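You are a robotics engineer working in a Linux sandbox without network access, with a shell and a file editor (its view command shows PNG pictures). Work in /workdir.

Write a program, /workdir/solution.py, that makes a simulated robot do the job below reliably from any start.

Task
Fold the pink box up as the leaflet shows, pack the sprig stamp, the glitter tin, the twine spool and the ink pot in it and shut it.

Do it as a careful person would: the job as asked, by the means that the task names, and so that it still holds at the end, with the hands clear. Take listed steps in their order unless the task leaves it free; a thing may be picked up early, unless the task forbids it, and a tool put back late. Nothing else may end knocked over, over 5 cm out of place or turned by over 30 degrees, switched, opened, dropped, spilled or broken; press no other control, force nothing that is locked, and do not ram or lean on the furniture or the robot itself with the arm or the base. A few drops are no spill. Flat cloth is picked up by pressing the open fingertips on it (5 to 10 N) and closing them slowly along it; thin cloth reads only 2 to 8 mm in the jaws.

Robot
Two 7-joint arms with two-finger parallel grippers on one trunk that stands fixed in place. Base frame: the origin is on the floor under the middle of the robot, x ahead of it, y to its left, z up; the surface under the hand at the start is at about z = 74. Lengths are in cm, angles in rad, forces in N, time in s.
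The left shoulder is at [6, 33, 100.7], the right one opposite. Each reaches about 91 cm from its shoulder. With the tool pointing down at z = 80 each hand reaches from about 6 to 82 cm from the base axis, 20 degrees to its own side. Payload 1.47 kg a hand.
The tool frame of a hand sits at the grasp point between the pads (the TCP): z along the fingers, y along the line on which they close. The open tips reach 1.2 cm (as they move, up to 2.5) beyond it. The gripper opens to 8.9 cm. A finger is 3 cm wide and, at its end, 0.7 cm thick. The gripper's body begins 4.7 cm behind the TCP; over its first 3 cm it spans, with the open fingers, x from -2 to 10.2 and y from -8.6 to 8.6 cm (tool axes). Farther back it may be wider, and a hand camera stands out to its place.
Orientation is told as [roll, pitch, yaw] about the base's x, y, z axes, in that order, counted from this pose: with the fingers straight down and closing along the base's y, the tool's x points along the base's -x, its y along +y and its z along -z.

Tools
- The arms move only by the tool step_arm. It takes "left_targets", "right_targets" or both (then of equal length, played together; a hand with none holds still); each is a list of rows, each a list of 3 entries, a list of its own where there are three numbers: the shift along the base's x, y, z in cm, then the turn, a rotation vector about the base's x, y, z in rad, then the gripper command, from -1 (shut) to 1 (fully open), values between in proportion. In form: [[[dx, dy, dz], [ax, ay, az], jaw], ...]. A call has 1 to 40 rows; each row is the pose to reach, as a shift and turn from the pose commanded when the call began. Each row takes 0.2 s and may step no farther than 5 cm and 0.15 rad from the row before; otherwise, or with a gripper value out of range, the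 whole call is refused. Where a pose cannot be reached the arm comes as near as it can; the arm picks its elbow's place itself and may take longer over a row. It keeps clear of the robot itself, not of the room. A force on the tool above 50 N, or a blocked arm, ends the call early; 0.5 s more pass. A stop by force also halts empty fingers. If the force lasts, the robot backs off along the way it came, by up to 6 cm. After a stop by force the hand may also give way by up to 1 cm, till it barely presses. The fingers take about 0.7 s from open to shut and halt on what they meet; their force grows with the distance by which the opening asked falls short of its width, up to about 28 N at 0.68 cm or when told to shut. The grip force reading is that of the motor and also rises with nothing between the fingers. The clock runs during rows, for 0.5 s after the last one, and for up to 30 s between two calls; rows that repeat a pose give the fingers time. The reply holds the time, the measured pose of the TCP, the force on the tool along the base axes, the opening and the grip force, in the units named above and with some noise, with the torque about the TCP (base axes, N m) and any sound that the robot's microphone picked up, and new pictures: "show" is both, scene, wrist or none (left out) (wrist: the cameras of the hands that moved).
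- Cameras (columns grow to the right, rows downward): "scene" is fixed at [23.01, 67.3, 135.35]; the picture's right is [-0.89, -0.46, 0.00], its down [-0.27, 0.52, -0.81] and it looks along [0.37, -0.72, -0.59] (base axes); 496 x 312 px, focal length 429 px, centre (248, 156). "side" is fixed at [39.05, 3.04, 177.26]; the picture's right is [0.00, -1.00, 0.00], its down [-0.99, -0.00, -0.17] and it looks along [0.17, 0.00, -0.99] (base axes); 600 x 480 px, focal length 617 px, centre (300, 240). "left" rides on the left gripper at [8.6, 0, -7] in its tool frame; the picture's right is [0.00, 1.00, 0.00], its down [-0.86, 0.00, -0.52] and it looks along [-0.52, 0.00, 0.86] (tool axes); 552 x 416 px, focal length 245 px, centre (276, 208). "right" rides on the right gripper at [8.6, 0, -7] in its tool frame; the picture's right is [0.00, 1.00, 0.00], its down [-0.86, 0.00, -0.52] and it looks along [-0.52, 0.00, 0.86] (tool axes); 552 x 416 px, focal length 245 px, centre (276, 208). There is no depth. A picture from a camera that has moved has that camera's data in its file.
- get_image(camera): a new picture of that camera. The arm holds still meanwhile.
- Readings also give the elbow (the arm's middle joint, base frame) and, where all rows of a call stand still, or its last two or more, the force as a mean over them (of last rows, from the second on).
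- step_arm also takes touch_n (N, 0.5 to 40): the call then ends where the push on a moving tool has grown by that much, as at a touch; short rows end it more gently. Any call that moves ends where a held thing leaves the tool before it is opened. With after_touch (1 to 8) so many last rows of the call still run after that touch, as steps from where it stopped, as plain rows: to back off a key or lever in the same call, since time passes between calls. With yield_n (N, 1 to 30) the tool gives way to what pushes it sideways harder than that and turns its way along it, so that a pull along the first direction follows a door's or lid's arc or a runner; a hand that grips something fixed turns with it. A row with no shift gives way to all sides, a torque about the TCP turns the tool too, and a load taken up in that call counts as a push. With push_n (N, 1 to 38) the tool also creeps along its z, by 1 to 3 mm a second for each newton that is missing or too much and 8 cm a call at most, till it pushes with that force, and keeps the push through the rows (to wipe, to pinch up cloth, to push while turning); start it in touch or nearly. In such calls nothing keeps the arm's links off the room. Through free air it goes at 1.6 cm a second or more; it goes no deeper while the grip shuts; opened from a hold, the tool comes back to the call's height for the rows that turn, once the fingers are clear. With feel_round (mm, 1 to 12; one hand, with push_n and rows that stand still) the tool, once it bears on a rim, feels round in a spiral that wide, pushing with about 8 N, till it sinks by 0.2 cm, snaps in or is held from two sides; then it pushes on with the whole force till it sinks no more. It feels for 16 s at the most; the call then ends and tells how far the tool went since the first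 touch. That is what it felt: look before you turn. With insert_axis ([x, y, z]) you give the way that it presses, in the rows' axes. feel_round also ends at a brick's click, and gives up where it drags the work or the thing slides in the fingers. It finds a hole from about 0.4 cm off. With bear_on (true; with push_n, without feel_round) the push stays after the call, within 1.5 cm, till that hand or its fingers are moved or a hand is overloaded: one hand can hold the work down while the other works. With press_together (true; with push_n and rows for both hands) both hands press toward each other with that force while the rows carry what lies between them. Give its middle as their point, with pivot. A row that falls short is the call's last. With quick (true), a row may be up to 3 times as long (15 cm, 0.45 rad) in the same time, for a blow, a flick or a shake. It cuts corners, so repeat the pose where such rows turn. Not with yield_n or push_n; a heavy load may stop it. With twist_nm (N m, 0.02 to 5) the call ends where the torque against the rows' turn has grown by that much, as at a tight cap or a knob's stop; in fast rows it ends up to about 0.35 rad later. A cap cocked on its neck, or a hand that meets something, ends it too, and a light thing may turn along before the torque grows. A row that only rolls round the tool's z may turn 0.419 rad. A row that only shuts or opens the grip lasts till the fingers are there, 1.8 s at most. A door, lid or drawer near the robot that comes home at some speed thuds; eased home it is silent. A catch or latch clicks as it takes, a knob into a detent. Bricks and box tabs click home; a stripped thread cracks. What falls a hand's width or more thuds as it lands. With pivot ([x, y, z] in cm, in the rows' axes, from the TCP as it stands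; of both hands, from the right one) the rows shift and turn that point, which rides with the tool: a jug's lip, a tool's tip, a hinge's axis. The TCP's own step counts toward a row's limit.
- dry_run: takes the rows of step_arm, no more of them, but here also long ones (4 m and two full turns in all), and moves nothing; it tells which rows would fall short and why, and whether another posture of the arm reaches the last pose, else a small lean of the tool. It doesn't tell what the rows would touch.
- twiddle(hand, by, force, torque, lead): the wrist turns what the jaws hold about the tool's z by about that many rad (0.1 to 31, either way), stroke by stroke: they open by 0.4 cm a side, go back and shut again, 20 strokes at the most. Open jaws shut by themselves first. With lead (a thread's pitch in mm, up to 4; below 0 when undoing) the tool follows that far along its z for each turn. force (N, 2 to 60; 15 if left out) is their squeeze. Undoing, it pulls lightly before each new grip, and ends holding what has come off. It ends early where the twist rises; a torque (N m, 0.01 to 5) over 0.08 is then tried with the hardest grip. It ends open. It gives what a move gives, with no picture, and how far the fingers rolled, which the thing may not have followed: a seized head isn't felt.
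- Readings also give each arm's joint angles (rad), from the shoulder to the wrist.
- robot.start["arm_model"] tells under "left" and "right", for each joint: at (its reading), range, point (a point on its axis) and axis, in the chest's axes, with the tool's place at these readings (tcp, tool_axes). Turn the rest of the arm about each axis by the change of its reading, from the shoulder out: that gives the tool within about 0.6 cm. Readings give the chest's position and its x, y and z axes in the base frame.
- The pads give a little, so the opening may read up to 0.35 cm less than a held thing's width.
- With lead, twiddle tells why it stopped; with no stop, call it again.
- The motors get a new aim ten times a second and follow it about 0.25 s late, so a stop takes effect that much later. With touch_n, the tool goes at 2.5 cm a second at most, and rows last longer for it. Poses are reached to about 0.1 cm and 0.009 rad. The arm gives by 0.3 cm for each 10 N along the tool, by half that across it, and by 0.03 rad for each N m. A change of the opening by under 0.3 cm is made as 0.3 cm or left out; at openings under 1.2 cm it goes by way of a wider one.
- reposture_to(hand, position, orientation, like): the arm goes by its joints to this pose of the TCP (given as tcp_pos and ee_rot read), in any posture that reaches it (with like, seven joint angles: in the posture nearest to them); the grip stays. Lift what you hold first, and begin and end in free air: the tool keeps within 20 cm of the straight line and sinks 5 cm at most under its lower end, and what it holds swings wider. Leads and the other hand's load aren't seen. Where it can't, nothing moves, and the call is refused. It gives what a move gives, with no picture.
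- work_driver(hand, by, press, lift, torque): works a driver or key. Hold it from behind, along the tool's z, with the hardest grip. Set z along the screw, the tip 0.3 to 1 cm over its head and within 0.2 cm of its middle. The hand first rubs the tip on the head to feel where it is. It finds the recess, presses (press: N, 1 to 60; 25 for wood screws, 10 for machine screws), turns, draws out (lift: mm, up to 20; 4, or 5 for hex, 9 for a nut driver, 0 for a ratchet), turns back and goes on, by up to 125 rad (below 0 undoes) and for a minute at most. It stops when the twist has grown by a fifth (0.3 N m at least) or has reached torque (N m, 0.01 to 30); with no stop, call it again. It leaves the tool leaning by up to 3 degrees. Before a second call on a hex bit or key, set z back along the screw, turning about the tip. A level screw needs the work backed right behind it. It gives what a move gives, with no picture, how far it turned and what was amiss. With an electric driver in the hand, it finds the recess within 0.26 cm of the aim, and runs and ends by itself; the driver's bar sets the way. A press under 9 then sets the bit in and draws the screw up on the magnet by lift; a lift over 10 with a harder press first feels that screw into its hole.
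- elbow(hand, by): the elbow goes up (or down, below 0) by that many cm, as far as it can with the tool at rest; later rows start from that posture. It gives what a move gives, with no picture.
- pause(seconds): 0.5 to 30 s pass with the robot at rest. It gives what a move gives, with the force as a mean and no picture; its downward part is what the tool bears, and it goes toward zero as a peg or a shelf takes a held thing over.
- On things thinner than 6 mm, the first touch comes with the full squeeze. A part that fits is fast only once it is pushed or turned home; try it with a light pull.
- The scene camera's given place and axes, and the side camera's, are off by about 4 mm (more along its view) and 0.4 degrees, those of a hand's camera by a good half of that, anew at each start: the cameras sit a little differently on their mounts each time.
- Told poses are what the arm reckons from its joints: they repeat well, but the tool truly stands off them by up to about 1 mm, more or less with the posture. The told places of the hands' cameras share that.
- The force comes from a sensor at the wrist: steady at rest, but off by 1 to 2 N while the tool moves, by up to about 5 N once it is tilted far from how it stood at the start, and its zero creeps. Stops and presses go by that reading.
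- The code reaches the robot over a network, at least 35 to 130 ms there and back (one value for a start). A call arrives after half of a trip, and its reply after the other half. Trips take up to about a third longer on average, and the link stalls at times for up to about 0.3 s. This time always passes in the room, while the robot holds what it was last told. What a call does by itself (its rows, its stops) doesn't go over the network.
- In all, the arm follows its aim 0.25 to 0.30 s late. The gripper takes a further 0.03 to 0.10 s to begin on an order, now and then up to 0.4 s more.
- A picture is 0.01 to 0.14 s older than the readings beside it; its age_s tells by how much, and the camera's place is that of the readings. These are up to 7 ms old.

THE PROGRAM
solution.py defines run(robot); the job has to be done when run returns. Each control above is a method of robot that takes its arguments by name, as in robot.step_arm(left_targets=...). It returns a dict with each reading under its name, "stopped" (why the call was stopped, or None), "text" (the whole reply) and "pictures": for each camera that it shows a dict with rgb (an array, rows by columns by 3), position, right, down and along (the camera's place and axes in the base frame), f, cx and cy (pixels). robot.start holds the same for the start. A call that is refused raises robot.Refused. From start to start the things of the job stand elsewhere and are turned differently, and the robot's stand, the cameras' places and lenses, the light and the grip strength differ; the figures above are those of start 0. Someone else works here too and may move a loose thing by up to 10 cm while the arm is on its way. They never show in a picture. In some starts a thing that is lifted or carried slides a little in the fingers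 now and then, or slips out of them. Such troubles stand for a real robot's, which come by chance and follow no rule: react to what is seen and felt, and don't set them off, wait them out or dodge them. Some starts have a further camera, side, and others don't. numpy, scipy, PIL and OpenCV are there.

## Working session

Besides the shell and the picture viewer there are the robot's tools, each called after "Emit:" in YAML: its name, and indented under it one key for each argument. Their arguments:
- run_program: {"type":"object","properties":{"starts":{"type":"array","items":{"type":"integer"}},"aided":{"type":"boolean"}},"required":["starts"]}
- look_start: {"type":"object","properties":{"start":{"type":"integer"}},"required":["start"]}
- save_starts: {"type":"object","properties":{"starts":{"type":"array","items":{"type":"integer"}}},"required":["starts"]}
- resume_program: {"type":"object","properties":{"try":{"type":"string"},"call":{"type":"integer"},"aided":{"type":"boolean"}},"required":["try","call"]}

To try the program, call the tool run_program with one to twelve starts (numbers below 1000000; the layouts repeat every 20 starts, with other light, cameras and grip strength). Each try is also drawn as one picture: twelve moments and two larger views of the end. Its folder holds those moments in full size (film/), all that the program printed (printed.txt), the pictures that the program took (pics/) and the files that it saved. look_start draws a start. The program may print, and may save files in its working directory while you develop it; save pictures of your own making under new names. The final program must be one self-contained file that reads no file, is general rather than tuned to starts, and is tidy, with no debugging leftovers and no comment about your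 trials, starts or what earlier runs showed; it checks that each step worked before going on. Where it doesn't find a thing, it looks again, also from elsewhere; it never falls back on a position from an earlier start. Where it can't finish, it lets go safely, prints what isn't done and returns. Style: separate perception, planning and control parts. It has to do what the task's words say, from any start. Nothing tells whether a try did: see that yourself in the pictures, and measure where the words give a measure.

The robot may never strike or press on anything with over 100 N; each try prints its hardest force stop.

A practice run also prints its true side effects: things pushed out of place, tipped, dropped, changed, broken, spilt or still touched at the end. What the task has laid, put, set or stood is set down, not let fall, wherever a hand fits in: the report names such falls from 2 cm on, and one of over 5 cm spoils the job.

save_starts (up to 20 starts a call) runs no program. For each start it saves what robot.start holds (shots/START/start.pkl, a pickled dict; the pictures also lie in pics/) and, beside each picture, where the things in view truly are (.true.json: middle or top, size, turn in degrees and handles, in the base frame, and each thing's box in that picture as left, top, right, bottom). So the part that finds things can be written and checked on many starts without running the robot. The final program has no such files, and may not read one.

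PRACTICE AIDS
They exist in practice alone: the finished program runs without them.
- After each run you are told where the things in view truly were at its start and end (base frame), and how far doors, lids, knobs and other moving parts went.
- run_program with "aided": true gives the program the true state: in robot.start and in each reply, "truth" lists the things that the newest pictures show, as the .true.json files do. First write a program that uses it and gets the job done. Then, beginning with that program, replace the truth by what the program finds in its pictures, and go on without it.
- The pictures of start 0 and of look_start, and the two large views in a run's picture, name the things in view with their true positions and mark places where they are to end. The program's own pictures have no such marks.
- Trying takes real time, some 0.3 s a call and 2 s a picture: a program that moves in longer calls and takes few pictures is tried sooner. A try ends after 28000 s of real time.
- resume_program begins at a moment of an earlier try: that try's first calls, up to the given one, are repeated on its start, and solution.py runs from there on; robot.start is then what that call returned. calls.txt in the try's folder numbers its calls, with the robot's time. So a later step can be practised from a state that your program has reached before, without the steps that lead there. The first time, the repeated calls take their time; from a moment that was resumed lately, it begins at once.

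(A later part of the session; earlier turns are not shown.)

```bash
cd /workdir; cat dev/lib0.py
```

```text
import numpy as np, json, pickle
from scipy.spatial.transform import Rotation as Rot
from PIL import Image
np.set_printoptions(precision=2, suppress=True, linewidth=160)
R0 = np.diag([-1.0, 1.0, -1.0])
def rot_of(rpy): return Rot.from_euler('xyz', rpy).as_matrix() @ R0
def rpy_of(R): return Rot.from_matrix(R @ R0).as_euler('xyz')
def rv(v): return Rot.from_rotvec(v).as_matrix()
def A(*a): return np.array(a, float)
def jaw_of(w): return float(np.clip(w / 8.9 * 2 - 1, -1, 1))
def fk(m, q):
    R = np.eye(3); t = np.zeros(3); P = []; Z = []
    for p, a, q0, qi in zip(m['point'], m['axis'], m['at'], q):
        p = R @ p + t; a = R @ a; a /= np.linalg.norm(a); P.append(p); Z.append(a)
        r = rv(a * (qi - q0)); R = r @ R; t = r @ (t - p) + p
    tcp = R @ m['tcp'] + t; P = np.array(P); Z = np.array(Z)
    return tcp + [0, 0, 100.7], R @ np.array(m['tool_axes']).T, np.vstack([np.cross(Z, tcp - P).T, Z.T])
class Bot:
    def give(s, h):
        J = fk(s.model[h], s.last[h + '_joint angles'])[2][:3, :4]
        return J @ np.diag(0.01 / A(1250, 1200, 750, 810)) @ J.T + 0.025 * np.eye(3)
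    def __init__(s, robot):
        s.model = robot.start.get('arm_model') or pickle.load(open('/workdir/shots/1/start.pkl', 'rb'))['arm_model']
        s.r = robot; s.last = robot.start; s.cmd = {}; s.n = 0; s.truth = {}
        for h in ('left', 'right'):
            s.cmd[h] = [s.pos(h), s.rot(h), jaw_of(s.last[h + '_opening'] + 0.02)]
            if s.last[h + '_opening'] < 0.2: s.cmd[h][2] = -1.0
        s.note(s.last)
    def note(s, rep):
        if 'left_tcp_pos' in rep: s.last = rep
        for t in rep.get('truth', []) or []: s.truth[t['name']] = t
        return rep
    def pos(s, h): return np.array(s.last[h + '_tcp_pos'], float)
    def rot(s, h): return rot_of(s.last[h + '_ee_rot'])
    def force(s, h): return np.array(s.last[h + '_wrist_force'], float)
    def sync(s, h): s.cmd[h][:2] = [s.pos(h), s.rot(h)]
    def go(s, left=None, right=None, step=4.5, turn=0.14, **kw):
        """each: list of (pos, R, jaw) waypoints, None entries keep"""
        W = {h: w for h, w in (('left', left), ('right', right)) if w is not None}
        W = {h: ([w] if isinstance(w, tuple) else w) for h, w in W.items()}
        n = max(len(w) for w in W.values())
        cur = {h: list(s.cmd[h]) for h in W}; rows = {h: [] for h in W}
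        for i in range(n):
            nxt = {}; k = 1
            for h, w in W.items():
                t = w[min(i, len(w) - 1)]
                nxt[h] = [c if v is None else v for v, c in zip(t, cur[h])]
                k = max(k, int(np.ceil(np.linalg.norm(nxt[h][0] - cur[h][0]) / step - 1e-6)), int(np.ceil(Rot.from_matrix(nxt[h][1] @ cur[h][1].T).magnitude() / turn - 1e-6)))
            for h in W:
                v = Rot.from_matrix(nxt[h][1] @ cur[h][1].T).as_rotvec()
                for j in range(1, k + 1):
                    rows[h].append([cur[h][0] + (nxt[h][0] - cur[h][0]) * j / k, rv(v * j / k) @ cur[h][1], nxt[h][2]])
            cur = nxt
        N = len(next(iter(rows.values())))
        for a in range(0, N, 40):
            args = dict(kw)
            if a + 40 < N: args.pop('show', None)
            for h in W:
                p0, r0, _ = s.cmd[h]
                args[h + '_targets'] = [[(p - p0).tolist(), Rot.from_matrix(r @ r0.T).as_rotvec().tolist(), float(j)] for p, r, j in rows[h][a:a + 40]]
            rep = s.note(s.r.step_arm(**args))
            for h in W:
                s.cmd[h] = list(rows[h][a:a + 40][-1])
                if not rep['stopped']:
                    with open('log.jsonl', 'a') as fh: fh.write(json.dumps(dict(h=h, cp=s.cmd[h][0].tolist(), cr=s.cmd[h][1].tolist(), p=s.pos(h).tolist(), r=s.rot(h).tolist(), f=rep[h + '_wrist_force'], m=rep[h + '_moment'], q=rep[h + '_joint angles'], w=rep[h + '_opening'], jaw=s.cmd[h][2])) + '\n')
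                if rep['stopped'] or 'push_n' in kw or np.linalg.norm(s.pos(h) - s.cmd[h][0] - s.give(h) @ s.force(h)) > 1.5: 
                    if not rep['stopped'] and 'push_n' not in kw: print('  short', h, s.pos(h), s.cmd[h][0], extra(rep))
                    s.sync(h)
            if rep['stopped']:
                
                if 'as much as was asked' not in rep['stopped']: print('  stopped:', rep['stopped'][:200])
                break
        return rep
    def shot(s, cam, name=None):
        rep = s.note(s.r.get_image(camera=cam)); p = rep['pictures'][cam]
        if name: pickle.dump((p, s.last if 'left_tcp_pos' in s.last else None), open(name + '.pkl', 'wb')); Image.fromarray(np.asarray(p['rgb'], np.uint8)).save(name + '.png')
        return p
    def angles(s):
        return ' '.join(f"{n[9:].replace('right ','R').replace('left ','L').replace(' ','_')}={t['now']:.0f}" for n, t in s.truth.items() if 'now' in t and n.startswith('pink box') and abs(t['now']) > 0.6)
    def box(s):
        t = s.truth['pink box']; return np.array(t['centre']), np.radians(t['yaw'])
def extra(rep):
    keys = ('time_s', 'left_', 'right_', 'chest', 'truth', 'left joints allow', 'right joints allow')
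    return ' | '.join(l for l in rep['text'].split('\n') if not l.startswith(keys) and 'as much as was asked' not in l)[:300]
def reach(w): return 1.2 + np.sqrt(5.5 ** 2 - (w / 2 - 0.9) ** 2) - 4.204
def unit(v): v = np.array(v, float); return v / np.linalg.norm(v)
sin = lambda d: np.sin(np.radians(d)); cos = lambda d: np.cos(np.radians(d))
class Frame:
    def __init__(s, c, yaw):
        s.o = A(c[0], c[1], 74.0); ev = A(-np.sin(yaw), np.cos(yaw), 0); eu = A(ev[1], -ev[0], 0)
        if eu[0] < 0: eu = -eu
        s.M = np.stack([eu, ev, A(0, 0, 1)], 1)
        s.F, s.L = ('left', 'right') if ev[1] < 0 else ('right', 'left')
    def p(s, q): return s.o + s.M @ np.array(q, float)
    def inv(s, p): return s.M.T @ (p - s.o)
    def R(s, z, x):
        z = unit(s.M @ np.array(z, float)); x = s.M @ np.array(x, float); x = unit(x - z * (x @ z))
        return np.stack([x, np.cross(z, x), z], 1)
    def pose(s, tip, z, x, w=0.0, n=None):
        """tip: middle between the finger tips, or (with n) the pad edge of the finger whose pad faces n"""
        R = s.R(z, x); p = s.p(tip) - R[:, 2] * reach(w)
        if n is not None: p = p + R[:, 1] * np.sign(R[:, 1] @ (s.M @ np.array(n, float))) * w / 2
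        return (p, R, jaw_of(w))
PIV = {'back wall': (0, 8.17), 'front wall': (0, -8.15), 'right side': (8.65, 0), 'left side': (-8.65, 0)}
FLAT = {'lid': (0, 12.67), 'lid flap': (0, 27.97), 'left lid wing': (-8.2, 20.35), 'right lid wing': (8.2, 20.35), 'wall top': (0, -12.64), 'inner wall': (0, -13.33),
        'left back ear': (-10.98, 7.82), 'right back ear': (10.98, 7.82), 'left front ear': (-10.98, -7.82), 'right front ear': (10.98, -7.82)}
def frame_of(b):
    c, yaw = b.box(); P, Q = [(0, 0)], [c[:2]]
    for n, q in {**PIV, **FLAT}.items():
        t = b.truth.get('pink box ' + n)
        if t and t['pivot'][2] < 74.25: P.append(q); Q.append(t['pivot'][:2])
    P, Q = np.array(P, float), np.array(Q, float)
    if len(P) >= 3:
        a, d = P - P.mean(0), Q - Q.mean(0); y = np.arctan2((a[:, 0] * d[:, 1] - a[:, 1] * d[:, 0]).sum(), (a * d).sum())
        yaw = yaw + np.clip((y - yaw + np.pi) % (2 * np.pi) - np.pi, -0.009, 0.009)
        c = Q.mean(0) - np.array([[np.cos(yaw), -np.sin(yaw)], [np.sin(yaw), np.cos(yaw)]]) @ P.mean(0)
    return Frame(c, yaw)

X = (-1, 0, 0); DN = (0, 0, -1)
class Lab:
    def __init__(s, robot, fr=None):
        s.b = Bot(robot); s.f = fr or frame_of(s.b); s.F, s.L = s.f.F, s.f.L; s.r = robot
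    def go(s, h, w, **k): return s.b.go(**{h: w}, **k)
    def tip(s, h, n=None):
        w = s.b.last[h + '_opening']; R = s.b.rot(h); p = s.b.pos(h) + R[:, 2] * reach(w)
        if n is not None: p = p - R[:, 1] * np.sign(R[:, 1] @ (s.f.M @ np.array(n, float))) * w / 2
        return s.f.inv(p)
    def st(s, t, h, n=None):
        o = s.L if h == s.F else s.F
        print(t, 'tip', s.tip(h, n), 'f', np.round(s.f.M.T @ s.b.force(h), 1), 'other', np.round(s.f.M.T @ s.b.force(o), 1), extra(s.b.last))
    def wait(s, t=0.5): s.b.note(s.r.pause(seconds=t))
    def look(s, cam='side', name=None):
        s.b.truth = {k: v for k, v in s.b.truth.items() if 'now' not in v}
        s.b.shot(cam, name); print('   ', s.b.angles(), '| box', np.round(s.f.inv(np.array(s.b.truth['pink box']['centre'])), 1), s.b.truth['pink box']['yaw'], s.b.truth['pink box']['tilt'])
    def refit(s, cam='side', name=None):
        s.look(cam, name); g = frame_of(s.b); s.f.o, s.f.M = g.o, g.M
    def shift(s, h, d, n=2, **k): return s.go(h, [(s.b.cmd[h][0] + s.f.M @ np.array(d, float), None, None)] * n, **k)
    def hold(s, h, u, v, z, x=X, w=0.0, press=0.3):
        s.go(h, [s.f.pose((u, v, 7), z, x, w), s.f.pose((u, v, 1.3), z, x, w)])
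        s.go(h, s.f.pose((u, v, -1), z, x, w), touch_n=4, step=0.3); s.shift(h, (0, 0, -press), 3); s.st('hold', h)

def loaded(l, h, pose, F): return (pose[0] - l.b.give(h) @ (l.f.M @ np.array(F, float)), pose[1], pose[2])
class Flap:
    """hinge point (u, v), outward direction, length; camera side x"""
    def __init__(s, l, h, H, o, L, x, w=8.89, tilt=3.5):
        s.l, s.h, s.L, s.x, s.w = l, h, L, x, w; s.H = A(H[0], H[1], 0); s.o = A(o[0], o[1], 0)
        s.z = -s.o * sin(tilt) - A(0, 0, cos(tilt))
    def P(s, d, z, fo=0, fz=0):
        p = s.l.f.pose(s.H + s.o * d + A(0, 0, z), s.z, s.x, s.w, -s.o)
        return loaded(s.l, s.h, p, s.o * fo + A(0, 0, fz)) if fo or fz else p
    def arc(s, th, r, dz=0, N=0): return s.P(r * cos(th) + 0.15 * sin(th), 0.1 + r * sin(th) - dz, N * cos(th), N * sin(th))
    def path(s, th, h=1.0): return s.arc(th, s.L, min(h, s.L * sin(th))) if th <= 90 else s.arc(th, s.L - h)
    def st(s, t):
        l = s.l; q = l.tip(s.h, -s.o) - s.H; F = l.f.M.T @ l.b.force(s.h); o = l.L if s.h == l.F else l.F
        print(t, f'd {q @ s.o:.2f} z {q[2]:.2f} r {np.hypot(q @ s.o, q[2] - 0.1):.2f} fo {F @ s.o:.1f} fz {F[2]:.1f} hold', np.round(l.f.M.T @ l.b.force(o), 1), extra(l.b.last))
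    def fo(s): return (s.l.f.M.T @ s.l.b.force(s.h)) @ s.o
    def come(s, z=9): s.l.go(s.h, [s.P(s.L + 0.9, z), s.P(s.L + 0.9, 1.5), s.P(s.L + 0.9, 0.7), s.P(s.L + 0.9, 0.35)])
    def lift(s, N=6, top=35):
        go = lambda w, **k: s.l.go(s.h, w, **k)
        go([s.P(s.L + 0.8, 0.15), s.P(s.L + 0.7, 0.05, 0, 1), s.P(s.L + 0.3, 0.05, 1, 1), s.P(s.L, 0.05, 1, 1), s.P(s.L, 0.05, N / 2, 1)] + [s.P(s.L, 0.05, N + 1, 1)] * 3); s.st('edge')
        e = 0
        while s.fo() < N and e < 0.8: e += max(0.1, (N + 1 - s.fo()) * 0.06); go([s.P(s.L - e, 0.05, N + 1, 1)] * 3); s.st('edge')
        go([s.arc(th, s.L - e, 0, N) for th in (1, 3, 6, 10, 15, 20, 25, 30, 35, 40) if th < top] + [s.arc(top, s.L - e, 0, N)] * 2); s.st('lifted')
        return s.fo() > 0.8
    def drop(s, top=35): s.l.go(s.h, [s.P(s.L + 0.7, s.L * sin(top)), s.P(s.L + 0.7, 0.8), s.P(s.L + 0.7, 0.3)])
    def fold(s, T, start=10): s.l.go(s.h, [s.path(th) for th in range(start, T, 10)] + [s.path(T)] * 3); s.st(f'fold {T}')
    def back(s, T, to=40): s.l.go(s.h, [s.path(th) for th in range(T, to - 1, -10)])
def press(l, h, u, v, z, x=X, w=0.0, N=20, top=7, at=0.3):
    zz = at + 0.17 * abs(np.hypot(z[0], z[1]) / np.linalg.norm(z)) / 0.55
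    P = lambda k: l.f.pose((u, v, k), z, x, w)
    l.go(h, [P(top), P(zz + 1.5), P(zz + 0.7), P(zz + 0.3)])
    l.go(h, [P(zz + 0.1)] + [loaded(l, h, P(zz), (0, 0, N * k)) for k in (0.1, 0.3, 0.6, 1, 1, 1)]); l.st('hold', h)
def twist(R, h):
    q = Rot.from_matrix(R @ R0).as_quat(); a = 2 * np.arctan2(q[2], q[3]); sg = 1 if h == 'left' else -1
    return sg * ((sg * a + 0.7) % (2 * np.pi) - 0.7)
def travel(l, h, pose, top=None):
    p0, r0, _ = l.b.cmd[h]; p1, r1, j = pose
    a0, a1 = twist(r0, h), twist(r1, h)
    s0, s1 = (Rot.from_matrix(rv((0, 0, -a)) @ r @ R0).as_rotvec() for a, r in ((a0, r0), (a1, r1)))
    n = int(max(abs(a1 - a0) / 0.5, 1)) + 1
    return l.go(h, [(p0 + (p1 - p0) * t, rv((0, 0, a0 + (a1 - a0) * t)) @ rv(s0 + (s1 - s0) * t) @ R0, j) for t in np.linspace(0, 1, n + 1)[1:]])
def over(l, h, pose, up=14):
    p = l.b.cmd[h][0]; top = 74 + up
    if p[2] < top: l.go(h, (A(p[0], p[1], top), None, None))
    travel(l, h, (A(pose[0][0], pose[0][1], max(top, pose[0][2])), pose[1], pose[2]))
class Leaf:
    def __init__(s, l, h, H, o, L, x, w=8.89):
        s.l, s.h, s.L, s.x, s.w = l, h, L, x, w; s.H = A(H[0], H[1], 0); s.o = A(o[0], o[1], 0); s.z0 = 0.03
    def P(s, d, z, fo=0, fz=0, lean=2.5, w=None):
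        p = s.l.f.pose(s.H + s.o * d + A(0, 0, z), -s.o * sin(lean) - A(0, 0, cos(lean)), s.x, s.w if w is None else w, -s.o)
        return loaded(s.l, s.h, p, s.o * fo + A(0, 0, fz)) if fo or fz else p
    def at(s): q = s.l.tip(s.h, -s.o) - s.H; return q @ s.o, q[2]
    def force(s): F = s.l.f.M.T @ s.l.b.force(s.h); return F @ s.o, F[2]
    def st(s, t):
        l = s.l; o = l.L if s.h == l.F else l.F
        print(t, 'd %.2f z %.2f' % s.at(), 'fo %.1f fz %.1f' % s.force(), 'other', np.round(l.f.M.T @ l.b.force(o), 1), extra(l.b.last))
    def go(s, w): return s.l.go(s.h, w)
    def come(s, gap=0.6): over(s.l, s.h, s.P(s.L + gap, 3)); s.go([s.P(s.L + gap, 2), s.P(s.L + gap, 1.0)])
    def lift(s, top=35, ot=0.4, gap=0.6, curl=0.0):
        s.go([s.P(s.L + gap, 0.5), s.P(s.L + gap, 0.2)] + [s.P(s.L + gap, 0.03, 0, 4)] * 3); z = s.at()[1]; r = s.L - ot
        s.go([s.P(d, z, 0, 2.5) for d in (s.L + 0.3, s.L + 0.05, (s.L + r) / 2, r, r, r)]); s.st('edge')
        k = lambda th: r + (ot - 0.2) * min(1, th / 35) - curl * (th / 40) ** 2
        s.go([s.P(k(th) * cos(th) + 0.1 * sin(th), z + k(th) * sin(th)) for th in [t for t in (1, 3, 8, 14, 20, 27, 35) if t < top] + [top] * 3]); s.st('lifted')
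        return s.force()[0] > 0.8
    def path(s, th, h=1.0, lean=2.5):
        if th <= 90: return s.P(s.L * cos(th) + 0.15 * sin(th), max(0.3, 0.1 + s.L * sin(th) - h), lean=lean)
        return s.P((s.L - h) * cos(th) + 0.15 * sin(th), 0.15 + (s.L - h) * sin(th) - 0.15 * cos(th), lean=lean)
def ear(l, h, su, sv, T=153):
    s = Leaf(l, h, (su * (10.9 if sv < 0 else 11.95), sv * 7.82), (0, sv), 5.68 if sv < 0 else 5.18, X)
    s.come(); l.refit()
    if not s.lift(): raise Exception('no lift')
    s.go([s.P(s.L + 0.6, 3), s.P(s.L + 0.6, 1), s.P(s.L + 0.6, 0.4)])
    ln = lambda th: 2.5 + 17 * min(1, max(0, th - 90) / 50)
    s.go([s.path(th, lean=ln(th)) for th in list(range(10, T, 10)) + [T] * 2]); s.st('fold'); l.wait(12)
    s.go([s.path(th, lean=20) for th in (140, 125, 110, 95)] + [s.P(1.5, 5.5, lean=15), s.P(1.5, 9, lean=10)])
def hold(l, h, u, v, sv, N=20):
    z = (0, -sv * sin(35), -cos(35))
    over(l, h, l.f.pose((u, v, 7), z, X)); press(l, h, u, v, z, N=N)
def release(l, h, up=6):
    p = l.b.pos(h); l.go(h, [(p, None, None)] * 2 + [(p + A(0, 0, 0.5), None, None), (p + A(0, 0, up), None, None)])
def side_pose(l, h, su, th, e=3.2, d=4.35, w=8.89, lean=12, N=0):
    dd = A(su * cos(th), 0, sin(th)); ee = A(-su * sin(th), 0, cos(th))
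    tip = A(su * 8.65, -7.82, 0.15) + dd * d + ee * e
    p = l.f.pose(tip, (0, sin(lean), -cos(lean)), (0, 1, 0), w, (-su, 0, 0))
    return loaded(l, h, p, dd * N) if N else p
def both_pose(l, h, su, roll, z=4.5, N=0):
    """finger on side su rests on its back ear; the other is rolled up"""
    p = l.f.pose((su * 5.15 - su * 0.7 * cos(roll), 7.82, z + 0.7 * sin(roll)), (-su * sin(roll), 0, -cos(roll)), (0, 1, 0), 8.89, (-su, 0, 0))
    return loaded(l, h, p, (0, 0, N)) if N else p
def stm(l, t, h): print(t, 'tip', l.tip(h), 'f', np.round(l.f.M.T @ l.b.force(h), 1), 'm', l.f.M.T @ l.b.last[h + '_moment'], extra(l.b.last))
def side(l, su, N=8):
    F = l.F; E = lambda th, **k: side_pose(l, F, su, th, **k)
    over(l, F, E(0, d=5.1, e=7)); l.go(F, [E(0, d=5.1), E(0, d=4.6)])
    for ths in ((0, 5, 10, 20), (30, 40, 50), (60, 70, 80), (85, 90, 91)):
        l.go(F, [E(th, N=N * min(1, 0.2 + th / 60)) for th in ths + (ths[-1],) * 2]); l.st(f'side {ths[-1]}', F, (-su, 0, 0))
    l.look()
def raise_side(l, su, start=0, e=3.2, N=5):
    F = l.F; E = lambda th, **k: side_pose(l, F, su, th, **{'e': e, **k})
    if start == 0: over(l, F, E(0, d=5.1, e=7)); l.go(F, [E(0, d=5.1), E(0, d=4.6)])
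    else: over(l, F, E(start, d=6.5)); l.go(F, [E(start, d=6.0), E(start, d=5.0)])
    l.go(F, [E(th, N=N * min(1, 0.2 + (th - start) / 40), d=4.25) for th in [start, start + 4] + list(range(start + 10, 90, 10)) + [90, 91, 91, 91]]); l.st('side', F, (-su, 0, 0))
def leave_side(l, su, e=3.2):
    E = lambda th, **k: side_pose(l, l.F, su, th, **{'e': e, **k})
    l.go(l.F, [E(th) for th in (85, 75, 65, 55, 48)] + [E(48, d=5.5), E(60, d=8)])
def chain(a, b, c, r=4.17):
    D = lambda t: A(-cos(t), sin(t))
    return A(-8.15, 0.15) + 4.5 * D(a) + 0.68 * D(a + b) + r * D(a + b + c)
def roll_pose(l, v, z, w=4.3, F=(0, 0), pad=False):
    """the inner finger's outer (or pad side) bottom edge at v, z"""
    p = l.f.pose((0, v - w / 2 - (0 if pad else 0.7), z), DN, X, w)
    return loaded(l, l.F, p, (0, F[0], F[1]))
def tilt_pose(l, P, phi, w):
    """inner finger's pad corner at P=(v, z), tool leaning outward by phi"""
    return l.f.pose((0, P[0], P[1]), (0, sin(phi), -cos(phi)), X, w, (0, -1, 0))
def on_inner(a, b, c, phi, rho=3.0):
    t = a + b + c; m = A(-sin(t), -cos(t)); n = A(cos(phi), sin(phi)); up = A(-sin(phi), cos(phi))
    return chain(a, b, c, rho) + m * (0.15 - min(0, 0.7 * n @ m, (1.37 * n + 0.85 * up) @ m))
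def front_lift(l):
    F = l.F; s = Leaf(l, F, (0, -8.15), (0, -1), 9.5, X)
    s.come(); l.refit(F)
    s.lift(40, 0.4, 0.6, 0.7); l.wait(2); l.look(F)
    s.go([s.P(10.3, 5), s.P(10.3, 1), s.P(10.3, 0.4)]); l.look(F)
    def way(a):
        b, c = 0.8 * a, 0.6 * a; t = a + b + c
        e = chain(a, b, c, 4.3) - A(0, 1.0) if t <= 90 else chain(a, b, c, 3.3)
        return s.P(-8.15 - e[0] + 0.15 * sin(t) - 0.3 * max(0, 1 - t / 90), max(0.3, e[1]))
    for seg in ((0, 3, 6, 10, 14, 18, 22), (26, 30, 35, 40), (45, 50, 55)):
        s.go([way(a) for a in seg + seg[-1:] * 2]); s.st(f'way {seg[-1]}'); l.look(F)
    l.wait(5)
    s.go([way(a) for a in (45, 35, 25)] + [s.P(10.3, 4.5)]); l.look(F)
def front_roll(l):
    F, L, b, f = l.F, l.L, l.b, l.f
    def st(t):
        print(t, 'B', l.tip(F, (0, -1, 0)), 'w', b.last[F + '_opening'], 'f', np.round(f.M.T @ b.force(F), 1), 'grip', b.last[F + '_grasp_force'], 'L', np.round(f.M.T @ b.force(L), 1), extra(b.last))
    W = lambda a, bb, c, w=5.5, phi=25: tilt_pose(l, on_inner(a, bb, c, phi), phi, w)
    p = l.b.cmd[F]; l.go(F, [(p[0] + A(0, 0, 7), None, None)]); l.go(F, [tilt_pose(l, (-19.5, 11), 25, 5.5)] * 3 + [tilt_pose(l, (-19.5, 3.8), 25, 5.5)])
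    for seg in (((22, 15, 12), (28, 20, 16), (34, 25, 20), (40, 30, 25)), ((50, 35, 30), (60, 39, 33), (70, 42, 36)), ((80, 45, 39), (86, 46, 41), (91, 47, 42))):
        l.go(F, [W(*s) for s in seg + seg[-1:] * 2]); st(str(seg[-1])); l.look(F, 'b%d' % seg[-1][0])
    def down(bb, c):
        phi = 0.28 * (179 - bb - c); P = on_inner(91, bb, c, phi)
        return tilt_pose(l, P, phi, (P[0] + 8.3) / cos(phi))
    for seg in (((47, 42),), ((52, 47), (58, 53), (64, 58)), ((70, 63), (76, 69)), ((82, 75), (86, 81)), ((89, 90),)):
        l.go(F, [down(*s) for s in seg + seg[-1:] * 3]); st(str(seg[-1])); l.look(F, 'c%d' % seg[-1][0])
def shut_on(a, b, c, phi=0):
    t = a + b + c; m = A(-sin(t), -cos(t)); n = A(cos(phi), sin(phi)); up = A(-sin(phi), cos(phi))
    h = max(-(s * k * n + z * up) @ m for s in (-1, 1) for k, z in ((0.7, 0), (1.37, 0.85)))
    if t < 80: return chain(a, b, c, 4.3) + A(-1.37 + 0.3 - 0.15 * sin(t), -1.2)
    return chain(a, b, c, np.interp(t, (90, 180, 270), (2.7, 3.1, 3.9))) + m * (0.15 + h)
def shut_pose(l, Q, phi=0): return l.f.pose((0, Q[0], max(0.25, Q[1])), (0, sin(phi), -cos(phi)), X, 0)
def front_roll2(l):
    F, L, b, f = l.F, l.L, l.b, l.f
    s = Leaf(l, F, (0, -8.15), (0, -1), 9.5, X)
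    s.come(); l.refit(F)
    s.lift(40, 0.4, 0.6, 0.7); l.wait(2)
    s.go([s.P(10.3, 5), s.P(11.2, 8)]); l.go(F, [shut_pose(l, (-20, 8))] * 4 + [shut_pose(l, (-20, 1)), shut_pose(l, (-19.3, 0.3))]); l.look(F)
    def st(t): print(t, 'Q', l.tip(F), 'f', np.round(f.M.T @ b.force(F), 1), 'L', np.round(f.M.T @ b.force(L), 1), extra(b.last))
    ph = lambda t: np.interp(t, (0, 60, 150, 200, 240), (0, 12, 15, 12, 0))
    W = lambda *s: shut_pose(l, shut_on(*s, ph(sum(s))), ph(sum(s)))
    for seg in ([(a, 0.45 * a, 0.25 * a) for a in (0, 3, 6, 10, 15, 20, 26)], ((35, 13, 8), (45, 14, 9), (55, 15, 10), (65, 15, 10)), ((75, 16, 10), (85, 16, 10), (91, 18, 11), (91, 30, 12), (91, 42, 12)),
                ((91, 54, 12), (91, 66, 13), (91, 78, 13), (91, 90, 14)), ((91, 91, 25), (91, 91, 36), (91, 91, 48)), ((91, 91, 58), (91, 91, 68)), ((91, 91, 74), (91, 91, 78)), ((91, 91, 82),), ((91, 91, 86),), ((91, 91, 90),), ((91, 91, 94),), ((91, 91, 98),)):
        l.go(F, [W(*s) for s in list(seg) + list(seg[-1:]) * 2]); st(str(seg[-1])); l.look(F, 'b%d' % sum(seg[-1]))
        if 'click' in extra(b.last): break
    l.go(F, [W(91, 91, 80), shut_pose(l, (-4, 2)), shut_pose(l, (-4, 8), 10), shut_pose(l, (-10, 10), 10)]); l.look(F)
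    release(l, L, 8); l.look(F, 'end')
def front_up(l):
    F = l.F; s = Leaf(l, F, (0, -8.15), (0, -1), 9.5, X)
    s.come(); l.refit(F)
    s.lift(40, 0.4, 0.6, 0.7); l.wait(1)
    s.go([s.P(10.3, 5), s.P(10.3, 1), s.P(10.3, 0.4)])
    def way(a):
        b, c = 0.8 * a, 0.6 * a; t = a + b + c
        e = chain(a, b, c, 4.3) - A(0, 1.0) if t <= 90 else chain(a, b, c, 3.3)
        return s.P(-8.15 - e[0] + 0.15 * sin(t) - 0.3 * max(0, 1 - t / 90), max(0.3, e[1]))
    s.go([way(a) for a in (0, 3, 6, 10, 14, 18, 22, 26, 30, 35, 40, 40, 40)]); s.st('way'); l.wait(4)
    s.go([way(a) for a in (30, 22)] + [s.P(10.3, 4.5), s.P(11.5, 9)]); l.look(F)
def front_roll3(l):
    F, L, b, f = l.F, l.L, l.b, l.f
    l.go(F, [shut_pose(l, (-20.5, 9), 15)] * 4 + [shut_pose(l, (-20.5, 2.5), 15)])
    def st(t): print(t, 'Q', l.tip(F), 'f', np.round(f.M.T @ b.force(F), 1), 'L', np.round(f.M.T @ b.force(L), 1), extra(b.last))
    ph = lambda t: np.interp(t, (0, 60, 150, 200, 240), (15, 15, 15, 12, 0))
    def W(*s):
        t = sum(s)
        Q = chain(*s, 4.3) + A(-1.37 - 0.15 * sin(t) + 2 * sin(15), -2.0) if t < 70 else shut_on(*s, ph(t))
        return shut_pose(l, Q, ph(t))
    for seg in (((22, 4, 1), (28, 6, 2), (35, 9, 5), (42, 12, 8), (58, 15, 10), (65, 15, 10)), ((75, 16, 10), (85, 16, 10), (91, 18, 11), (91, 30, 12), (91, 42, 12)),
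                ((91, 54, 12), (91, 66, 13), (91, 78, 13), (91, 90, 14)), ((91, 91, 25), (91, 91, 36), (91, 91, 48)), ((91, 91, 58), (91, 91, 68)), ((91, 91, 74), (91, 91, 78)), ((91, 91, 82),), ((91, 91, 86),), ((91, 91, 90),), ((91, 91, 94),), ((91, 91, 98),)):
        l.go(F, [W(*s) for s in list(seg) + list(seg[-1:]) * 2]); st(str(seg[-1])); l.look(F, 'b%d' % sum(seg[-1]))
        if 'click' in extra(b.last): break
    l.go(F, [W(91, 91, 80), shut_pose(l, (-4, 2)), shut_pose(l, (-4, 8), 10), shut_pose(l, (-10, 10), 10)]); l.look(F)
    release(l, L, 8); l.look(F, 'end')
def front_pinch(l):
    F, L, b, f = l.F, l.L, l.b, l.f
    def st(t):
        print(t, 'B', l.tip(F, (0, -1, 0)), 'w', b.last[F + '_opening'], 'f', np.round(f.M.T @ b.force(F), 1), 'grip', b.last[F + '_grasp_force'], 'L', np.round(f.M.T @ b.force(L), 1), extra(b.last))
    def push(a, w=6.2, rho=3.3):
        P = A(-8.15, 0.15) + rho * A(-cos(a), sin(a)) + 0.15 * A(-sin(a), -cos(a))
        return tilt_pose(l, P + w * A(cos(25), sin(25)), 25, w)
    def up(p, dz): return (p[0] + A(0, 0, dz), p[1], p[2])
    l.go(F, [up(push(35), 8)] * 3 + [push(35)] + [push(a) for a in (45, 55, 65, 75, 85, 90, 90, 90)]); st('pushed'); l.look(F, 'p')
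    def down(bb, c):
        phi = min(25, 0.33 * max(0, 166 - bb - c)); P = on_inner(90, bb, c, phi, np.interp(bb + c, (100, 160), (3.1, 3.2)))
        return tilt_pose(l, P, phi, (P[0] + 8.3) / cos(phi))
    l.go(F, [push(90, w) for w in (5.6, 5.0, 4.4, 4.4)])
    for seg in (((50, 50), (56, 56), (62, 62)), ((68, 68), (74, 74), (79, 79))):
        l.go(F, [down(*s) for s in seg + seg[-1:] * 3]); st(str(seg[-1])); l.look(F, 'c%d' % seg[-1][0])
    for w in (2.0, 1.6, 1.25, 0.6):
        l.go(F, [tilt_pose(l, (-8.3 + max(w, 1), 1.6), 0, max(w, 1))[:2] + (jaw_of(w),)] * 4); st(str(w)); l.look(F, 'd%d' % (10 * w))
        if 'click' in extra(b.last): break
    p = b.cmd[F]; l.go(F, [(None, None, jaw_of(3))] * 4 + [(p[0] + A(0, 0, 7), None, None)]); l.look(F, 'e')
def wedge_pose(l, u, v, z, lean=45, w=8.89): return l.f.pose((u, v, z), (0, -sin(lean), -cos(lean)), X, w, (0, -1, 0))
def float_lid(l, top=27):
    F, L = l.F, l.L
    z = (0, sin(12), -cos(12)); over(l, F, l.f.pose((0, 4, 9), z, X)); press(l, F, 0, 4, z, N=15)
    s = Leaf(l, L, (0, 8.17), (0, 1), 23.5, X); s.come(); l.refit(L)
    s.lift(top, 0.35, 0.6, 0.4); l.look(); l.wait(3)
    s.go([s.P(24.5, 10), s.P(25, 7)]); l.look(); release(l, F, 8); l.refit()
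def lid_down(l, v=18, N=25):
    z = (0, sin(35), -cos(35)); P = lambda k: l.f.pose((0, v, k), z, X)
    l.go(l.F, [P(k) for k in (4, 3, 2.3, 1.7, 1.2, 0.8)] + [loaded(l, l.F, P(0.47), (0, 0, N * k)) for k in (0.2, 0.4, 0.6, 0.8, 1, 1, 1)]); l.st('lid down', l.F)
def start_wing(l, su):
    L = l.L; W = lambda d, z, v=24.3: wedge_pose(l, su * (8.2 + d + 1.55), v, z)
    over(l, L, W(2.5, 8, 29)); l.go(L, [W(2.5, 2, 29), W(2.5, 0.8, 29), W(2.5, 0.8), W(2.5, 0.8)]); l.st('under', L, (0, -1, 0))
    lid_down(l); l.st('on', L, (0, -1, 0)); l.look(L, 'w%d' % su)
    l.go(L, [W(3.1 * cos(th) + 0.15, 3.1 * sin(th) + 0.1 - 1.5) for th in (50, 58, 66, 66, 66)]); l.st('up', L, (0, -1, 0)); l.look(L); l.wait(2)
    l.go(L, [W(2.8, 0.9), W(4.3, 1.2), W(4.3, 6, 28)]); release(l, l.F, 4); l.refit()
def start_flap(l):
    L = l.L; W = lambda d, z, lean=45: wedge_pose(l, 0, 27.97 + d, z, lean)
    over(l, L, W(6, 8)); l.go(L, [W(6, 2), W(6, 0.8), W(2.3, 0.8), W(2.3, 0.8)]); l.st('under', L, (0, -1, 0))
    lid_down(l); l.st('on', L, (0, -1, 0)); l.look(L, 'f')
    l.go(L, [W(2.6 * cos(th) + 0.15, 2.6 * sin(th), ln) for th, ln in ((35, 45), (45, 42), (55, 38), (65, 35), (65, 35), (65, 35))]); l.st('up', L, (0, -1, 0)); l.look(L); l.wait(2)
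    l.go(L, [W(2.6, 1.2, 35), W(4.5, 1.2, 35), W(4.5, 6, 35)]); l.refit()
def fold_leaf(s, T, start=20, hold=12):
    l = s.l; over(l, s.h, s.P(s.L + 0.6, 6), 12); s.go([s.P(s.L + 0.6, 2), s.P(s.L + 0.6, 0.5)])
    ln = lambda th: 2.5 + 17 * min(1, max(0, th - 90) / 50)
    s.go([s.path(th, lean=ln(th)) for th in list(range(start, 100, 10)) + [100] * 2]); s.st('fold 100')
    s.go([s.path(th, lean=ln(th)) for th in list(range(110, T, 10)) + [T] * 3]); s.st('fold'); l.look(s.h); l.wait(hold)
    s.go([s.path(th, lean=20) for th in (140, 125, 110, 95)] + [s.P(1.5, 4, lean=15), s.P(1.5, 8, lean=10)]); l.refit(s.h)
def rock_pose(l, a, w, z=1.8):
    d = A(-7.82 - 8.17, z - 0.15); q = A(8.17, 0.15) + A(d[0] * cos(a) + d[1] * sin(a), -d[0] * sin(a) + d[1] * cos(a))
    return l.f.pose((0, q[0], q[1]), (0, -sin(a), -cos(a)), X, 1.0)[:2] + (jaw_of(w),)
def float_lid(l, top=38):
    F = l.F; P = lambda *a, **k: rock_pose(l, *a, **k)
    over(l, F, P(0, 3, 8)); l.go(F, [P(0, 3, 8), P(0, 3, 4), P(0, 3), P(0, 1.6), P(0, 1.6)] + [P(0, 0.25)] * 4); stm(l, 'grip %.2f %.1f' % (l.b.last[F + '_opening'], l.b.last[F + '_grasp_force']), F)
    l.go(F, [P(a, 0.25) for a in list(range(4, top, 4)) + [top] * 3]); stm(l, 'rocked', F); l.look(); l.wait(3)
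    l.go(F, [P(a, 0.25) for a in list(range(top - 4, 0, -4)) + [0] * 2] + [P(0, 3)] * 3 + [P(0, 3, 8)]); l.refit()
def lid_pt(be, ga, s, off=0.15):
    t = be + ga
    return A(8.17, 0.15) + 4.5 * A(cos(be), sin(be)) + s * A(cos(t), sin(t)) + off * A(sin(t), -cos(t))
def pinch_front(l, w=0.25):
    F = l.F; P = lambda *a, **k: rock_pose(l, *a, **k)
    over(l, F, P(0, 3, 8)); l.go(F, [P(0, 3, 8), P(0, 3, 4), P(0, 3), P(0, 1.6), P(0, 1.6)] + [P(0, w)] * 4)
def unpinch(l):
    P = lambda *a, **k: rock_pose(l, *a, **k)
    l.go(l.F, [P(0, 3)] * 3 + [P(0, 3, 8)])
def back_wall(l):
    L = l.L; pinch_front(l)
    W = lambda be, ln, s=13.6: wedge_pose(l, 0, *lid_pt(be, 0, s), ln)
    over(l, L, wedge_pose(l, 0, 31, 9)); l.go(L, [wedge_pose(l, 0, 31, 0.9), wedge_pose(l, 0, 26.4, 0.9)])
    for seg in (range(6, 50, 5), range(50, 96, 5)):
        l.go(L, [W(be, 45) for be in list(seg) + [seg[-1]] * 2]); l.st('back %d' % seg[-1], L, (0, -1, 0)); l.look()
    l.wait(12)
    l.go(L, [W(be, 45) for be in range(85, 40, -8)] + [W(42, 45, 17.5)]); l.look(); unpinch(l); l.refit()
def lid_pose(l, be, ga, s, ln):
    t = be + ga; m = A(sin(t), -cos(t)); n = A(cos(ln), -sin(ln)); up = A(sin(ln), cos(ln))
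    h = max(-(sg * k * n + z * up) @ m for sg in (-1, 1) for k, z in ((0.7, 0), (1.37, 0.85)))
    q = lid_pt(be, ga, s, 0.15 + h)
    return l.f.pose((0, q[0], q[1]), (0, -sin(ln), -cos(ln)), X, 0)
def cap_pose(l, al, be=87, gap=0.1, over_=0.0):
    """rear finger behind the back wall, front finger on the lid (al above horizontal)"""
    H = A(8.17, 0.15) + 4.5 * A(cos(be), sin(be)); B = A(H[0] + 0.15 + gap, 3.3)
    n = A(sin(al), cos(al)); h = (H - B) @ n + 0.15 - over_
    psi = al + np.degrees(np.arcsin(h / 8.89))
    return wedge_pose(l, 0, B[0], B[1], psi)
def push_open(l, be, ga, s, psi):
    t = be + ga; m = A(sin(t), -cos(t)); n = A(-cos(psi), sin(psi)); up = A(sin(psi), cos(psi))
    h = max(-(k * n + z * up) @ m for k, z in ((0, 0), (0.7, 0), (1.37, 0.85)))
    q = lid_pt(be, ga, s, 0.15 + h) - 8.89 * n
    return wedge_pose(l, 0, q[0], q[1], psi)
def flap_push(l, al, fl, r=2.9, be=87, phi=30, zmin=5.75):
    K = A(8.17, 0.15) + 4.5 * A(cos(be), sin(be)) + 15.3 * A(-cos(al), sin(al)); t = 180 - al + fl
    d = A(cos(t), sin(t)); r = min(r, (zmin - K[1]) / min(d[1], -0.01))
    c = K + r * d + 0.15 * A(sin(t), -cos(t)) - 0.7 * A(cos(phi), sin(phi))
    return l.f.pose((0, c[0], c[1]), (0, sin(phi), -cos(phi)), X, 0)
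```

```bash
cd /workdir; for e in e10 e12 e15 e16 e17 e19 e20; do echo "## $e"; cat dev/$e.py; done; cat dev/pr.sh; cat dev/mont.py
```

```text
## e10
def run(robot):
    l = Lab(robot); b, f, F, L, go = l.b, l.f, l.F, l.L, l.go
    hold(l, L, 0, 7, 1)
    for su in (-1, 1): ear(l, F, su, -1)
    l.shift(L, (0, 0, 0.8)); go(L, f.pose((0, 22, 12), DN, X, 8.89))
    hold(l, F, 0, -7, -1)
    for su in (-1, 1): ear(l, L, su, 1)
    l.shift(F, (0, 0, 0.8)); go(F, f.pose((0, -18, 12), DN, X, 8.89)); l.look()
## e12
def run(robot):
    l = Lab(robot); b, f, F, L, go = l.b, l.f, l.F, l.L, l.go
    hold(l, L, 0, 6, 1, N=25); l.refit()
    raise_side(l, 1); l.wait(8); leave_side(l, 1); l.refit()
    raise_side(l, -1); l.look()
    release(l, L, 8); l.refit()
    over(l, L, both_pose(l, L, -1, 12, 7))
    go(L, [both_pose(l, L, -1, 12, z) for z in (6, 5, 4.4, 4.0, 3.8)] + [both_pose(l, L, -1, 12, 3.6, N) for N in (3, 6, 6, 6)]); stm(l, 'L on', L)
    for z in (3.4, 3.2): go(L, [both_pose(l, L, -1, 12, z, 10)] * 3); stm(l, 'L on', L)
    release(l, F, 6); stm(l, 'F off', L); l.look()
    raise_side(l, 1, 52, 4.7, 3); l.look()
    go(L, [both_pose(l, L, -1, r, 3.2, N) for r, N in ((8, 10), (5, 10), (3, 10), (2, 12), (1, 15), (0, 20), (0, 20), (0, 20))]); stm(l, 'L level', L)
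    release(l, F, 6); stm(l, 'F off', L); l.look(); l.look(L, 'L')
    over(l, F, roll_pose(l, -18.3, 4))
## e15
def run(robot):
    l = Lab(robot)
    front_up(l); front_roll3(l)
## e16
def run(robot):
    l = Lab(robot); b, f, F, L, go = l.b, l.f, l.F, l.L, l.go
    l.refit(F)
    go(L, f.pose((0, 25, 14), DN, (0, 1, 0), 8.89))
    P = lambda z, N=0: loaded(l, F, f.pose((0, -7.5, z), DN, X, 0), (0, 0, N))
    go(F, [P(9)] * 4 + [P(6), P(5.5), P(5.2)])
    for N in (3, 8, 14, 20, 28, 36):
        go(F, [P(4.9, N)] * 3); l.st(N, F); l.look(F)
    release(l, F, 5); l.look(F, 'end'); print(b.last['text'])
## e17
def run(robot):
    l = Lab(robot); b, f, F, L, go = l.b, l.f, l.F, l.L, l.go
    l.refit()
    over(l, L, wedge_pose(l, -12, 33, 12))
    float_lid(l)
    print('flap z', b.truth.get('pink box lid flap', {}).get('centre'))
    if b.truth['pink box lid flap']['centre'][2] < 76: return
    over(l, F, f.pose((0, 18, 8), (0, sin(35), -cos(35)), X))
    for su in (-1, 1): start_wing(l, su)
    start_flap(l)
    fold_leaf(Leaf(l, L, (0, 27.97), (0, 1), 3.7, X, 4), 163)
    for su in (-1, 1): fold_leaf(Leaf(l, L, (su * 8.2, 23.8), (su, 0), 3.7, (0, 1, 0), 5), 158)
    release(l, F, 8); l.look()
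## e19
def run(robot):
    l = Lab(robot); b, f, F, L, go = l.b, l.f, l.F, l.L, l.go
    l.refit()
    s = Leaf(l, L, (0, 27.97), (0, 1), 3.7, X, 4)
    over(l, s.h, s.P(s.L + 0.6, 6), 12); s.go([s.P(s.L + 0.6, 2), s.P(s.L + 0.6, 0.5)])
    s.go([s.path(th) for th in list(range(20, 100, 10)) + [94] * 3]); s.st('fold 94'); l.look(L)
    s.go([s.path(th) for th in (80, 65, 50)] + [s.P(4.3, 3), s.P(4.3, 8)]); l.refit(L)
    for su in (-1, 1): fold_leaf(Leaf(l, L, (su * 8.2, 23.8), (su, 0), 3.7, (0, 1, 0), 5), 156)
    release(l, F, 8); l.refit()
    back_wall(l)
    z = (0, sin(45), -cos(45)); P = lambda k, N=0, v=-7.4: loaded(l, F, f.pose((0, v, k + 5.35), z, X), (0, 0, N))
    go(F, [P(5), P(5), P(5), P(1.5), P(0.7), P(0.3), P(0, 3), P(0, 10), P(0, 10)]); l.st('guard', F)
    go(L, [push_open(l, 40, 0, 17.5, 55), push_open(l, 36, 0, 17.5, 55), push_open(l, 36, 0, 13.5, 55)])
    for seg in ([(be, 0, 13.5, 55) for be in range(45, 91, 5)], [(90, g, 13.5, 55) for g in range(5, 31, 5)], [(90, 35, 12.5, 55), (90, 40, 11.5, 55), (89, 46, 10.3, 53), (88, 52, 9.3, 50)]):
        go(L, [push_open(l, *a) for a in seg + seg[-1:] * 2]); l.st(str(seg[-1]), L); print(b.last[L + '_opening']); l.look()
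    go(L, [cap_pose(l, 38, gap=0.4)] * 2 + [cap_pose(l, 35, gap=0.3)] * 2); l.st('cap', L); l.look(F)
    go(F, [(b.pos(F), None, None), P(0.6), P(1, 0, -10), P(2, 0, -13)])
    go(L, [cap_pose(l, a, gap=0.1) for a in (30, 25, 21, 19, 19, 19)]); l.st('cap', L); l.look(F, 'cap')
    go(F, [flap_push(l, 19, 20), flap_push(l, 19, 35)] + [flap_push(l, 19, a) for a in (45, 52, 60, 68, 76, 84, 90, 95, 99, 99, 99)]); l.st('flap', F); l.look(F, 'flap')
    for seg in (((17, 99), (15, 99)), ((13, 98), (11, 97))):
        seg = seg + seg[-1:] * 2
        b.go(**{F: [flap_push(l, *a) for a in seg], L: [cap_pose(l, a[0]) for a in seg]}); l.st(str(seg[-1]), F); l.look(F, 'in%d' % seg[-1][0])
    l.shift(F, (0, -3, 0.5)); l.look(F, 'off')
    for a in (7, 3, 0, -2, -4):
        go(L, [cap_pose(l, a)] * 3); l.st(str(a), L); l.look(F, 'h%d' % a)
    l.wait(10); release(l, L, 7); l.look(F, 'rel'); l.wait(20); l.look(F, 'end'); l.look()
## e20
def run(robot):
    l = Lab(robot); b, f, F, L, go = l.b, l.f, l.F, l.L, l.go
    l.refit(L); l.look(F)
    z = (0, sin(42), -cos(42)); P = lambda k, N=0, v=-7.2: loaded(l, F, f.pose((0, v, k + 5.2), z, X), (0, 0, N))
    go(F, [P(5), P(5), P(5), P(1.5), P(0.7), P(0.3), P(0, 3), P(0, 10), P(0, 18), P(0, 26), P(0, 26), P(0, 26)]); l.st('guard', F)
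    go(L, [wedge_pose(l, 0, *lid_pt(42, 0, 21), 45), push_open(l, 32, 0, 21, 55), push_open(l, 32, 0, 13.5, 55)]); l.look()
    for seg in ([(be, 0, 13.5, 55) for be in range(35, 91, 5)], [(90, g, 13.5, 55) for g in range(5, 31, 5)]):
        go(L, [push_open(l, *a) for a in seg + seg[-1:] * 2]); l.st(str(seg[-1]), L); print(b.last[L + '_opening']); l.look(L)
        if b.force(F)[2] < 10 or abs(b.force(L)).max() > 8: return
    C = lambda a, gap=0.0, N=0: loaded(l, L, cap_pose(l, a, 90, gap, 0.25), (0, N, 0))
    go(L, [C(48, 1.4), C(43, 0.8), C(43, 0.8)]); l.st('cap', L); l.look(F)
    go(F, [(b.pos(F), None, None), P(0.2), P(0.5), P(0.4, 0, -8.6), P(-1.0, 0, -9.3), P(-2.5, 0, -9.3)])
    go(L, [C(a) for a in (35, 30, 25, 21, 19, 19, 19)]); l.st('cap', L); l.look(F, 'cap')
    go(F, [P(-2.5, 0, v) for v in (-9, -8.7, -8.5, -8.5, -8.5)]); l.st('seat', F); l.look(F, 'seat')
    W = lambda al, fl, r=None, phi=25, N=0: loaded(l, F, flap_push(l, al, fl, r or np.interp(fl, (45, 99), (3.5, 2.8)), 88, phi), (0, -N, 0))
    go(F, [P(-2.5, 0, -11), W(19, 35, 8), W(19, 0, 6), W(19, 15), W(19, 30), W(19, 30)]); l.look(F, 'pre')
    for seg in ((38, 45, 52, 60, 68, 76, 84, 90), (95, 100), (104,), (108,)):
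        seg = seg + seg[-1:] * 2; n = lambda a: np.interp(a, (45, 100), (0, 8))
        b.go(**{F: [W(19, a, N=n(a)) for a in seg], L: [C(19, N=n(a) * 0.8) for a in seg]}); l.st('flap %d' % seg[-1], F); l.look(F, 'flap%d' % seg[-1])
        if b.truth['pink box lid flap']['now'] >= 96: break
    a = seg[-1]
    if b.truth['pink box lid flap']['now'] < 92: return
    for seg in (((17, a, 2.8, 28), (15, a, 2.8, 31)), ((13, a - 1, 2.8, 34), (11, a - 2, 2.8, 34))):
        seg = seg + seg[-1:] * 2
        b.go(**{F: [W(*a, N=9) for a in seg], L: [C(a[0], N=7) for a in seg]}); l.st(str(seg[-1]), F); l.look(F, 'in%d' % seg[-1][0])
    b.go(**{F: [(b.cmd[F][0] + f.M @ A(0, -1.5, 0.2), None, None), (b.cmd[F][0] + f.M @ A(0, -4, 0.5), None, None)], L: [C(11)] * 2}); l.look(F, 'off')
    for a in (7, 3, 0, -2, -4):
        go(L, [C(a)] * 3); l.st(str(a), L); l.look(F, 'h%d' % a)
    l.wait(10); l.shift(L, (0, 0.5, 0.3)); l.shift(L, (0, 0, 5));  l.shift(L, (0, 0, 5)); l.look(F, 'rel'); l.wait(20); l.look(F, 'end'); l.look()
#!/bin/bash
d=$(ls -d runs/* | tail -1); cut -c1-230 $d/printed.txt | sed 's/[RL]\(back\|front\)_ear=[0-9]* //g; s/[RL]side=[0-9]* //g; s/\(wall_top\|inner_wall\|front_wall\)=[0-9]* //g'
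import sys
from PIL import Image, ImageDraw
def mont(out, files, cols=3, w=500):
    ims=[Image.open(f).convert('RGB') for f in files]
    ims=[i.resize((w,int(i.size[1]*w/i.size[0])),Image.LANCZOS) for i in ims]
    h=max(i.size[1] for i in ims)
    W=Image.new('RGB',(w*min(cols,len(ims)),h*((len(ims)+cols-1)//cols)))
    for k,i in enumerate(ims):
        ImageDraw.Draw(i).text((4,2),files[k].split('/')[-1][:-4],fill=(255,255,0),font_size=16,stroke_width=1,stroke_fill=(0,0,0))
        W.paste(i,(w*(k%cols),h*(k//cols)))
    W.save(out)
if __name__=='__main__': mont('/workdir/v/m.png',sys.argv[3:],int(sys.argv[1]),int(sys.argv[2]))
```

```bash
cd /workdir; python3 dev/mont.py 4 480 $(for s in 0 1 3 5 9 10 12 13 15 16 18 19; do echo shots/$s/pics/000_scene.png; done); ls shots/1 shots/1/pics; cat shots/1/pics/000_scene.true.json | head -c 2500
```

```text
shots/1:
pics
start.pkl

shots/1/pics:
000_left.json
000_left.png
000_left.true.json
000_right.json
000_right.png
000_right.true.json
000_scene.json
000_scene.png
000_scene.true.json
000_side.json
000_side.png
000_side.true.json
{"time_s": 0.0, "things": [{"name": "pink box", "centre": [50.2, 6.5, 74.1], "size": [17.3, 16.3, 0.3], "yaw": 174.0, "tilt": 0, "foot_top_z": [74.0, 74.3], "box": [252, 161, 305, 202]}, {"name": "sprig stamp", "centre": [46.7, -33.4, 75.1], "size": [4.0, 5.5, 2.2], "yaw": 28.0, "tilt": 0, "foot_top_z": [74.0, 76.2], "box": [263, 92, 278, 106]}, {"name": "pink box inside", "top": [50.2, 6.4, 74.3], "size": [14.6, 12.6], "yaw": 174.0}, {"name": "glitter tin", "centre": [70.8, 35.1, 75.0], "size": [4.3, 4.3, 2.0], "yaw": -50.0, "tilt": 0, "foot_top_z": [74.0, 76.0], "box": [213, 263, 229, 280]}, {"name": "twine spool", "centre": [65.7, -11.8, 75.0], "size": [3.4, 3.4, 2.0], "yaw": -30.0, "tilt":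 0, "foot_top_z": [74.0, 76.0], "box": [224, 137, 234, 147]}, {"name": "ink pot", "centre": [83.6, 27.0, 75.0], "size": [3.6, 3.6, 2.1], "yaw": -155.0, "tilt": 0, "foot_top_z": [74.0, 76.1], "box": [169, 241, 183, 255]}, {"name": "pink box left lid wing", "centre": [57.9, -15.0, 74.1], "handles": [[59.0, -16.1, 74.1]], "moves": "turns", "axis": [-0.11, -0.99, 0.0], "pivot": [56.2, -14.5, 74.1], "now": 0.0, "shut_open": [90.0, 0.0], "box": [243, 122, 253, 150]}, {"name": "pink box lid flap", "centre": [47.1, -23.1, 74.1], "handles": [[47.0, -24.1, 74.1]], "moves": "turns", "axis": [-0.99, 0.11, 0.0], "pivot": [47.3, -21.3, 74.1], "now": 0.0, "shut_open": [90.0, 0.0], "box": [254, 114, 292, 121]}, {"name": "pink box lid", "centre": [48.1, -13.7, 74.1], "moves": "turns", "axis": [-0.99, 0.11, 0.0], "pivot": [48.9, -6.0, 74.1], "now": 0.0, "shut_open": [90.0, 0.0], "box": [253, 121, 298, 152]}, {"name": "pink box right front ear", "centre": [40.5, 18.3, 74.1], "handles": [[41.2, 20.5, 74.1]], "moves": "turns", "axis": [0.99, -0.11, 0.0], "pivot": [40.2, 15.5, 74.1], "now": -0.0, "shut_open": [90.0, 0.0], "box": [305, 202, 319, 219]}, {"name": "pink box inner wall", "centre": [51.9, 22.0, 74.1], "handles": [[52.0, 23.4, 74.1]], "moves": "turns", "axis": [0.99, -0.11, 0.0], "pivot": [51.7, 19.8, 74.1], "now": 0.0, "shut_open": [90.0, 0.0], "box": [253, 217, 306, 231]}, {"name": "pink box left back ear", "centre": [60.0, -4.9, 74.1], "handles": [[58.9, -6.7, 74.1]], "moves": "turns", "axis": [-0.99, 0.11, 0.0], "pivot": [60.3, -2.4, 74.1], "now": 0.0, "shut_open": [90.0, 0.0], "box": [240, 151, 251, 162]}, {"name": "pink box wall top", "centre": [51.6, 19.5, 74.1], "moves": "turns", "axis": [0.99, -0.11, 0.0], "pivot": [51.6, 19.1, 74.1], "now": -0.0, "shut_open": [90.0, 0.0
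```

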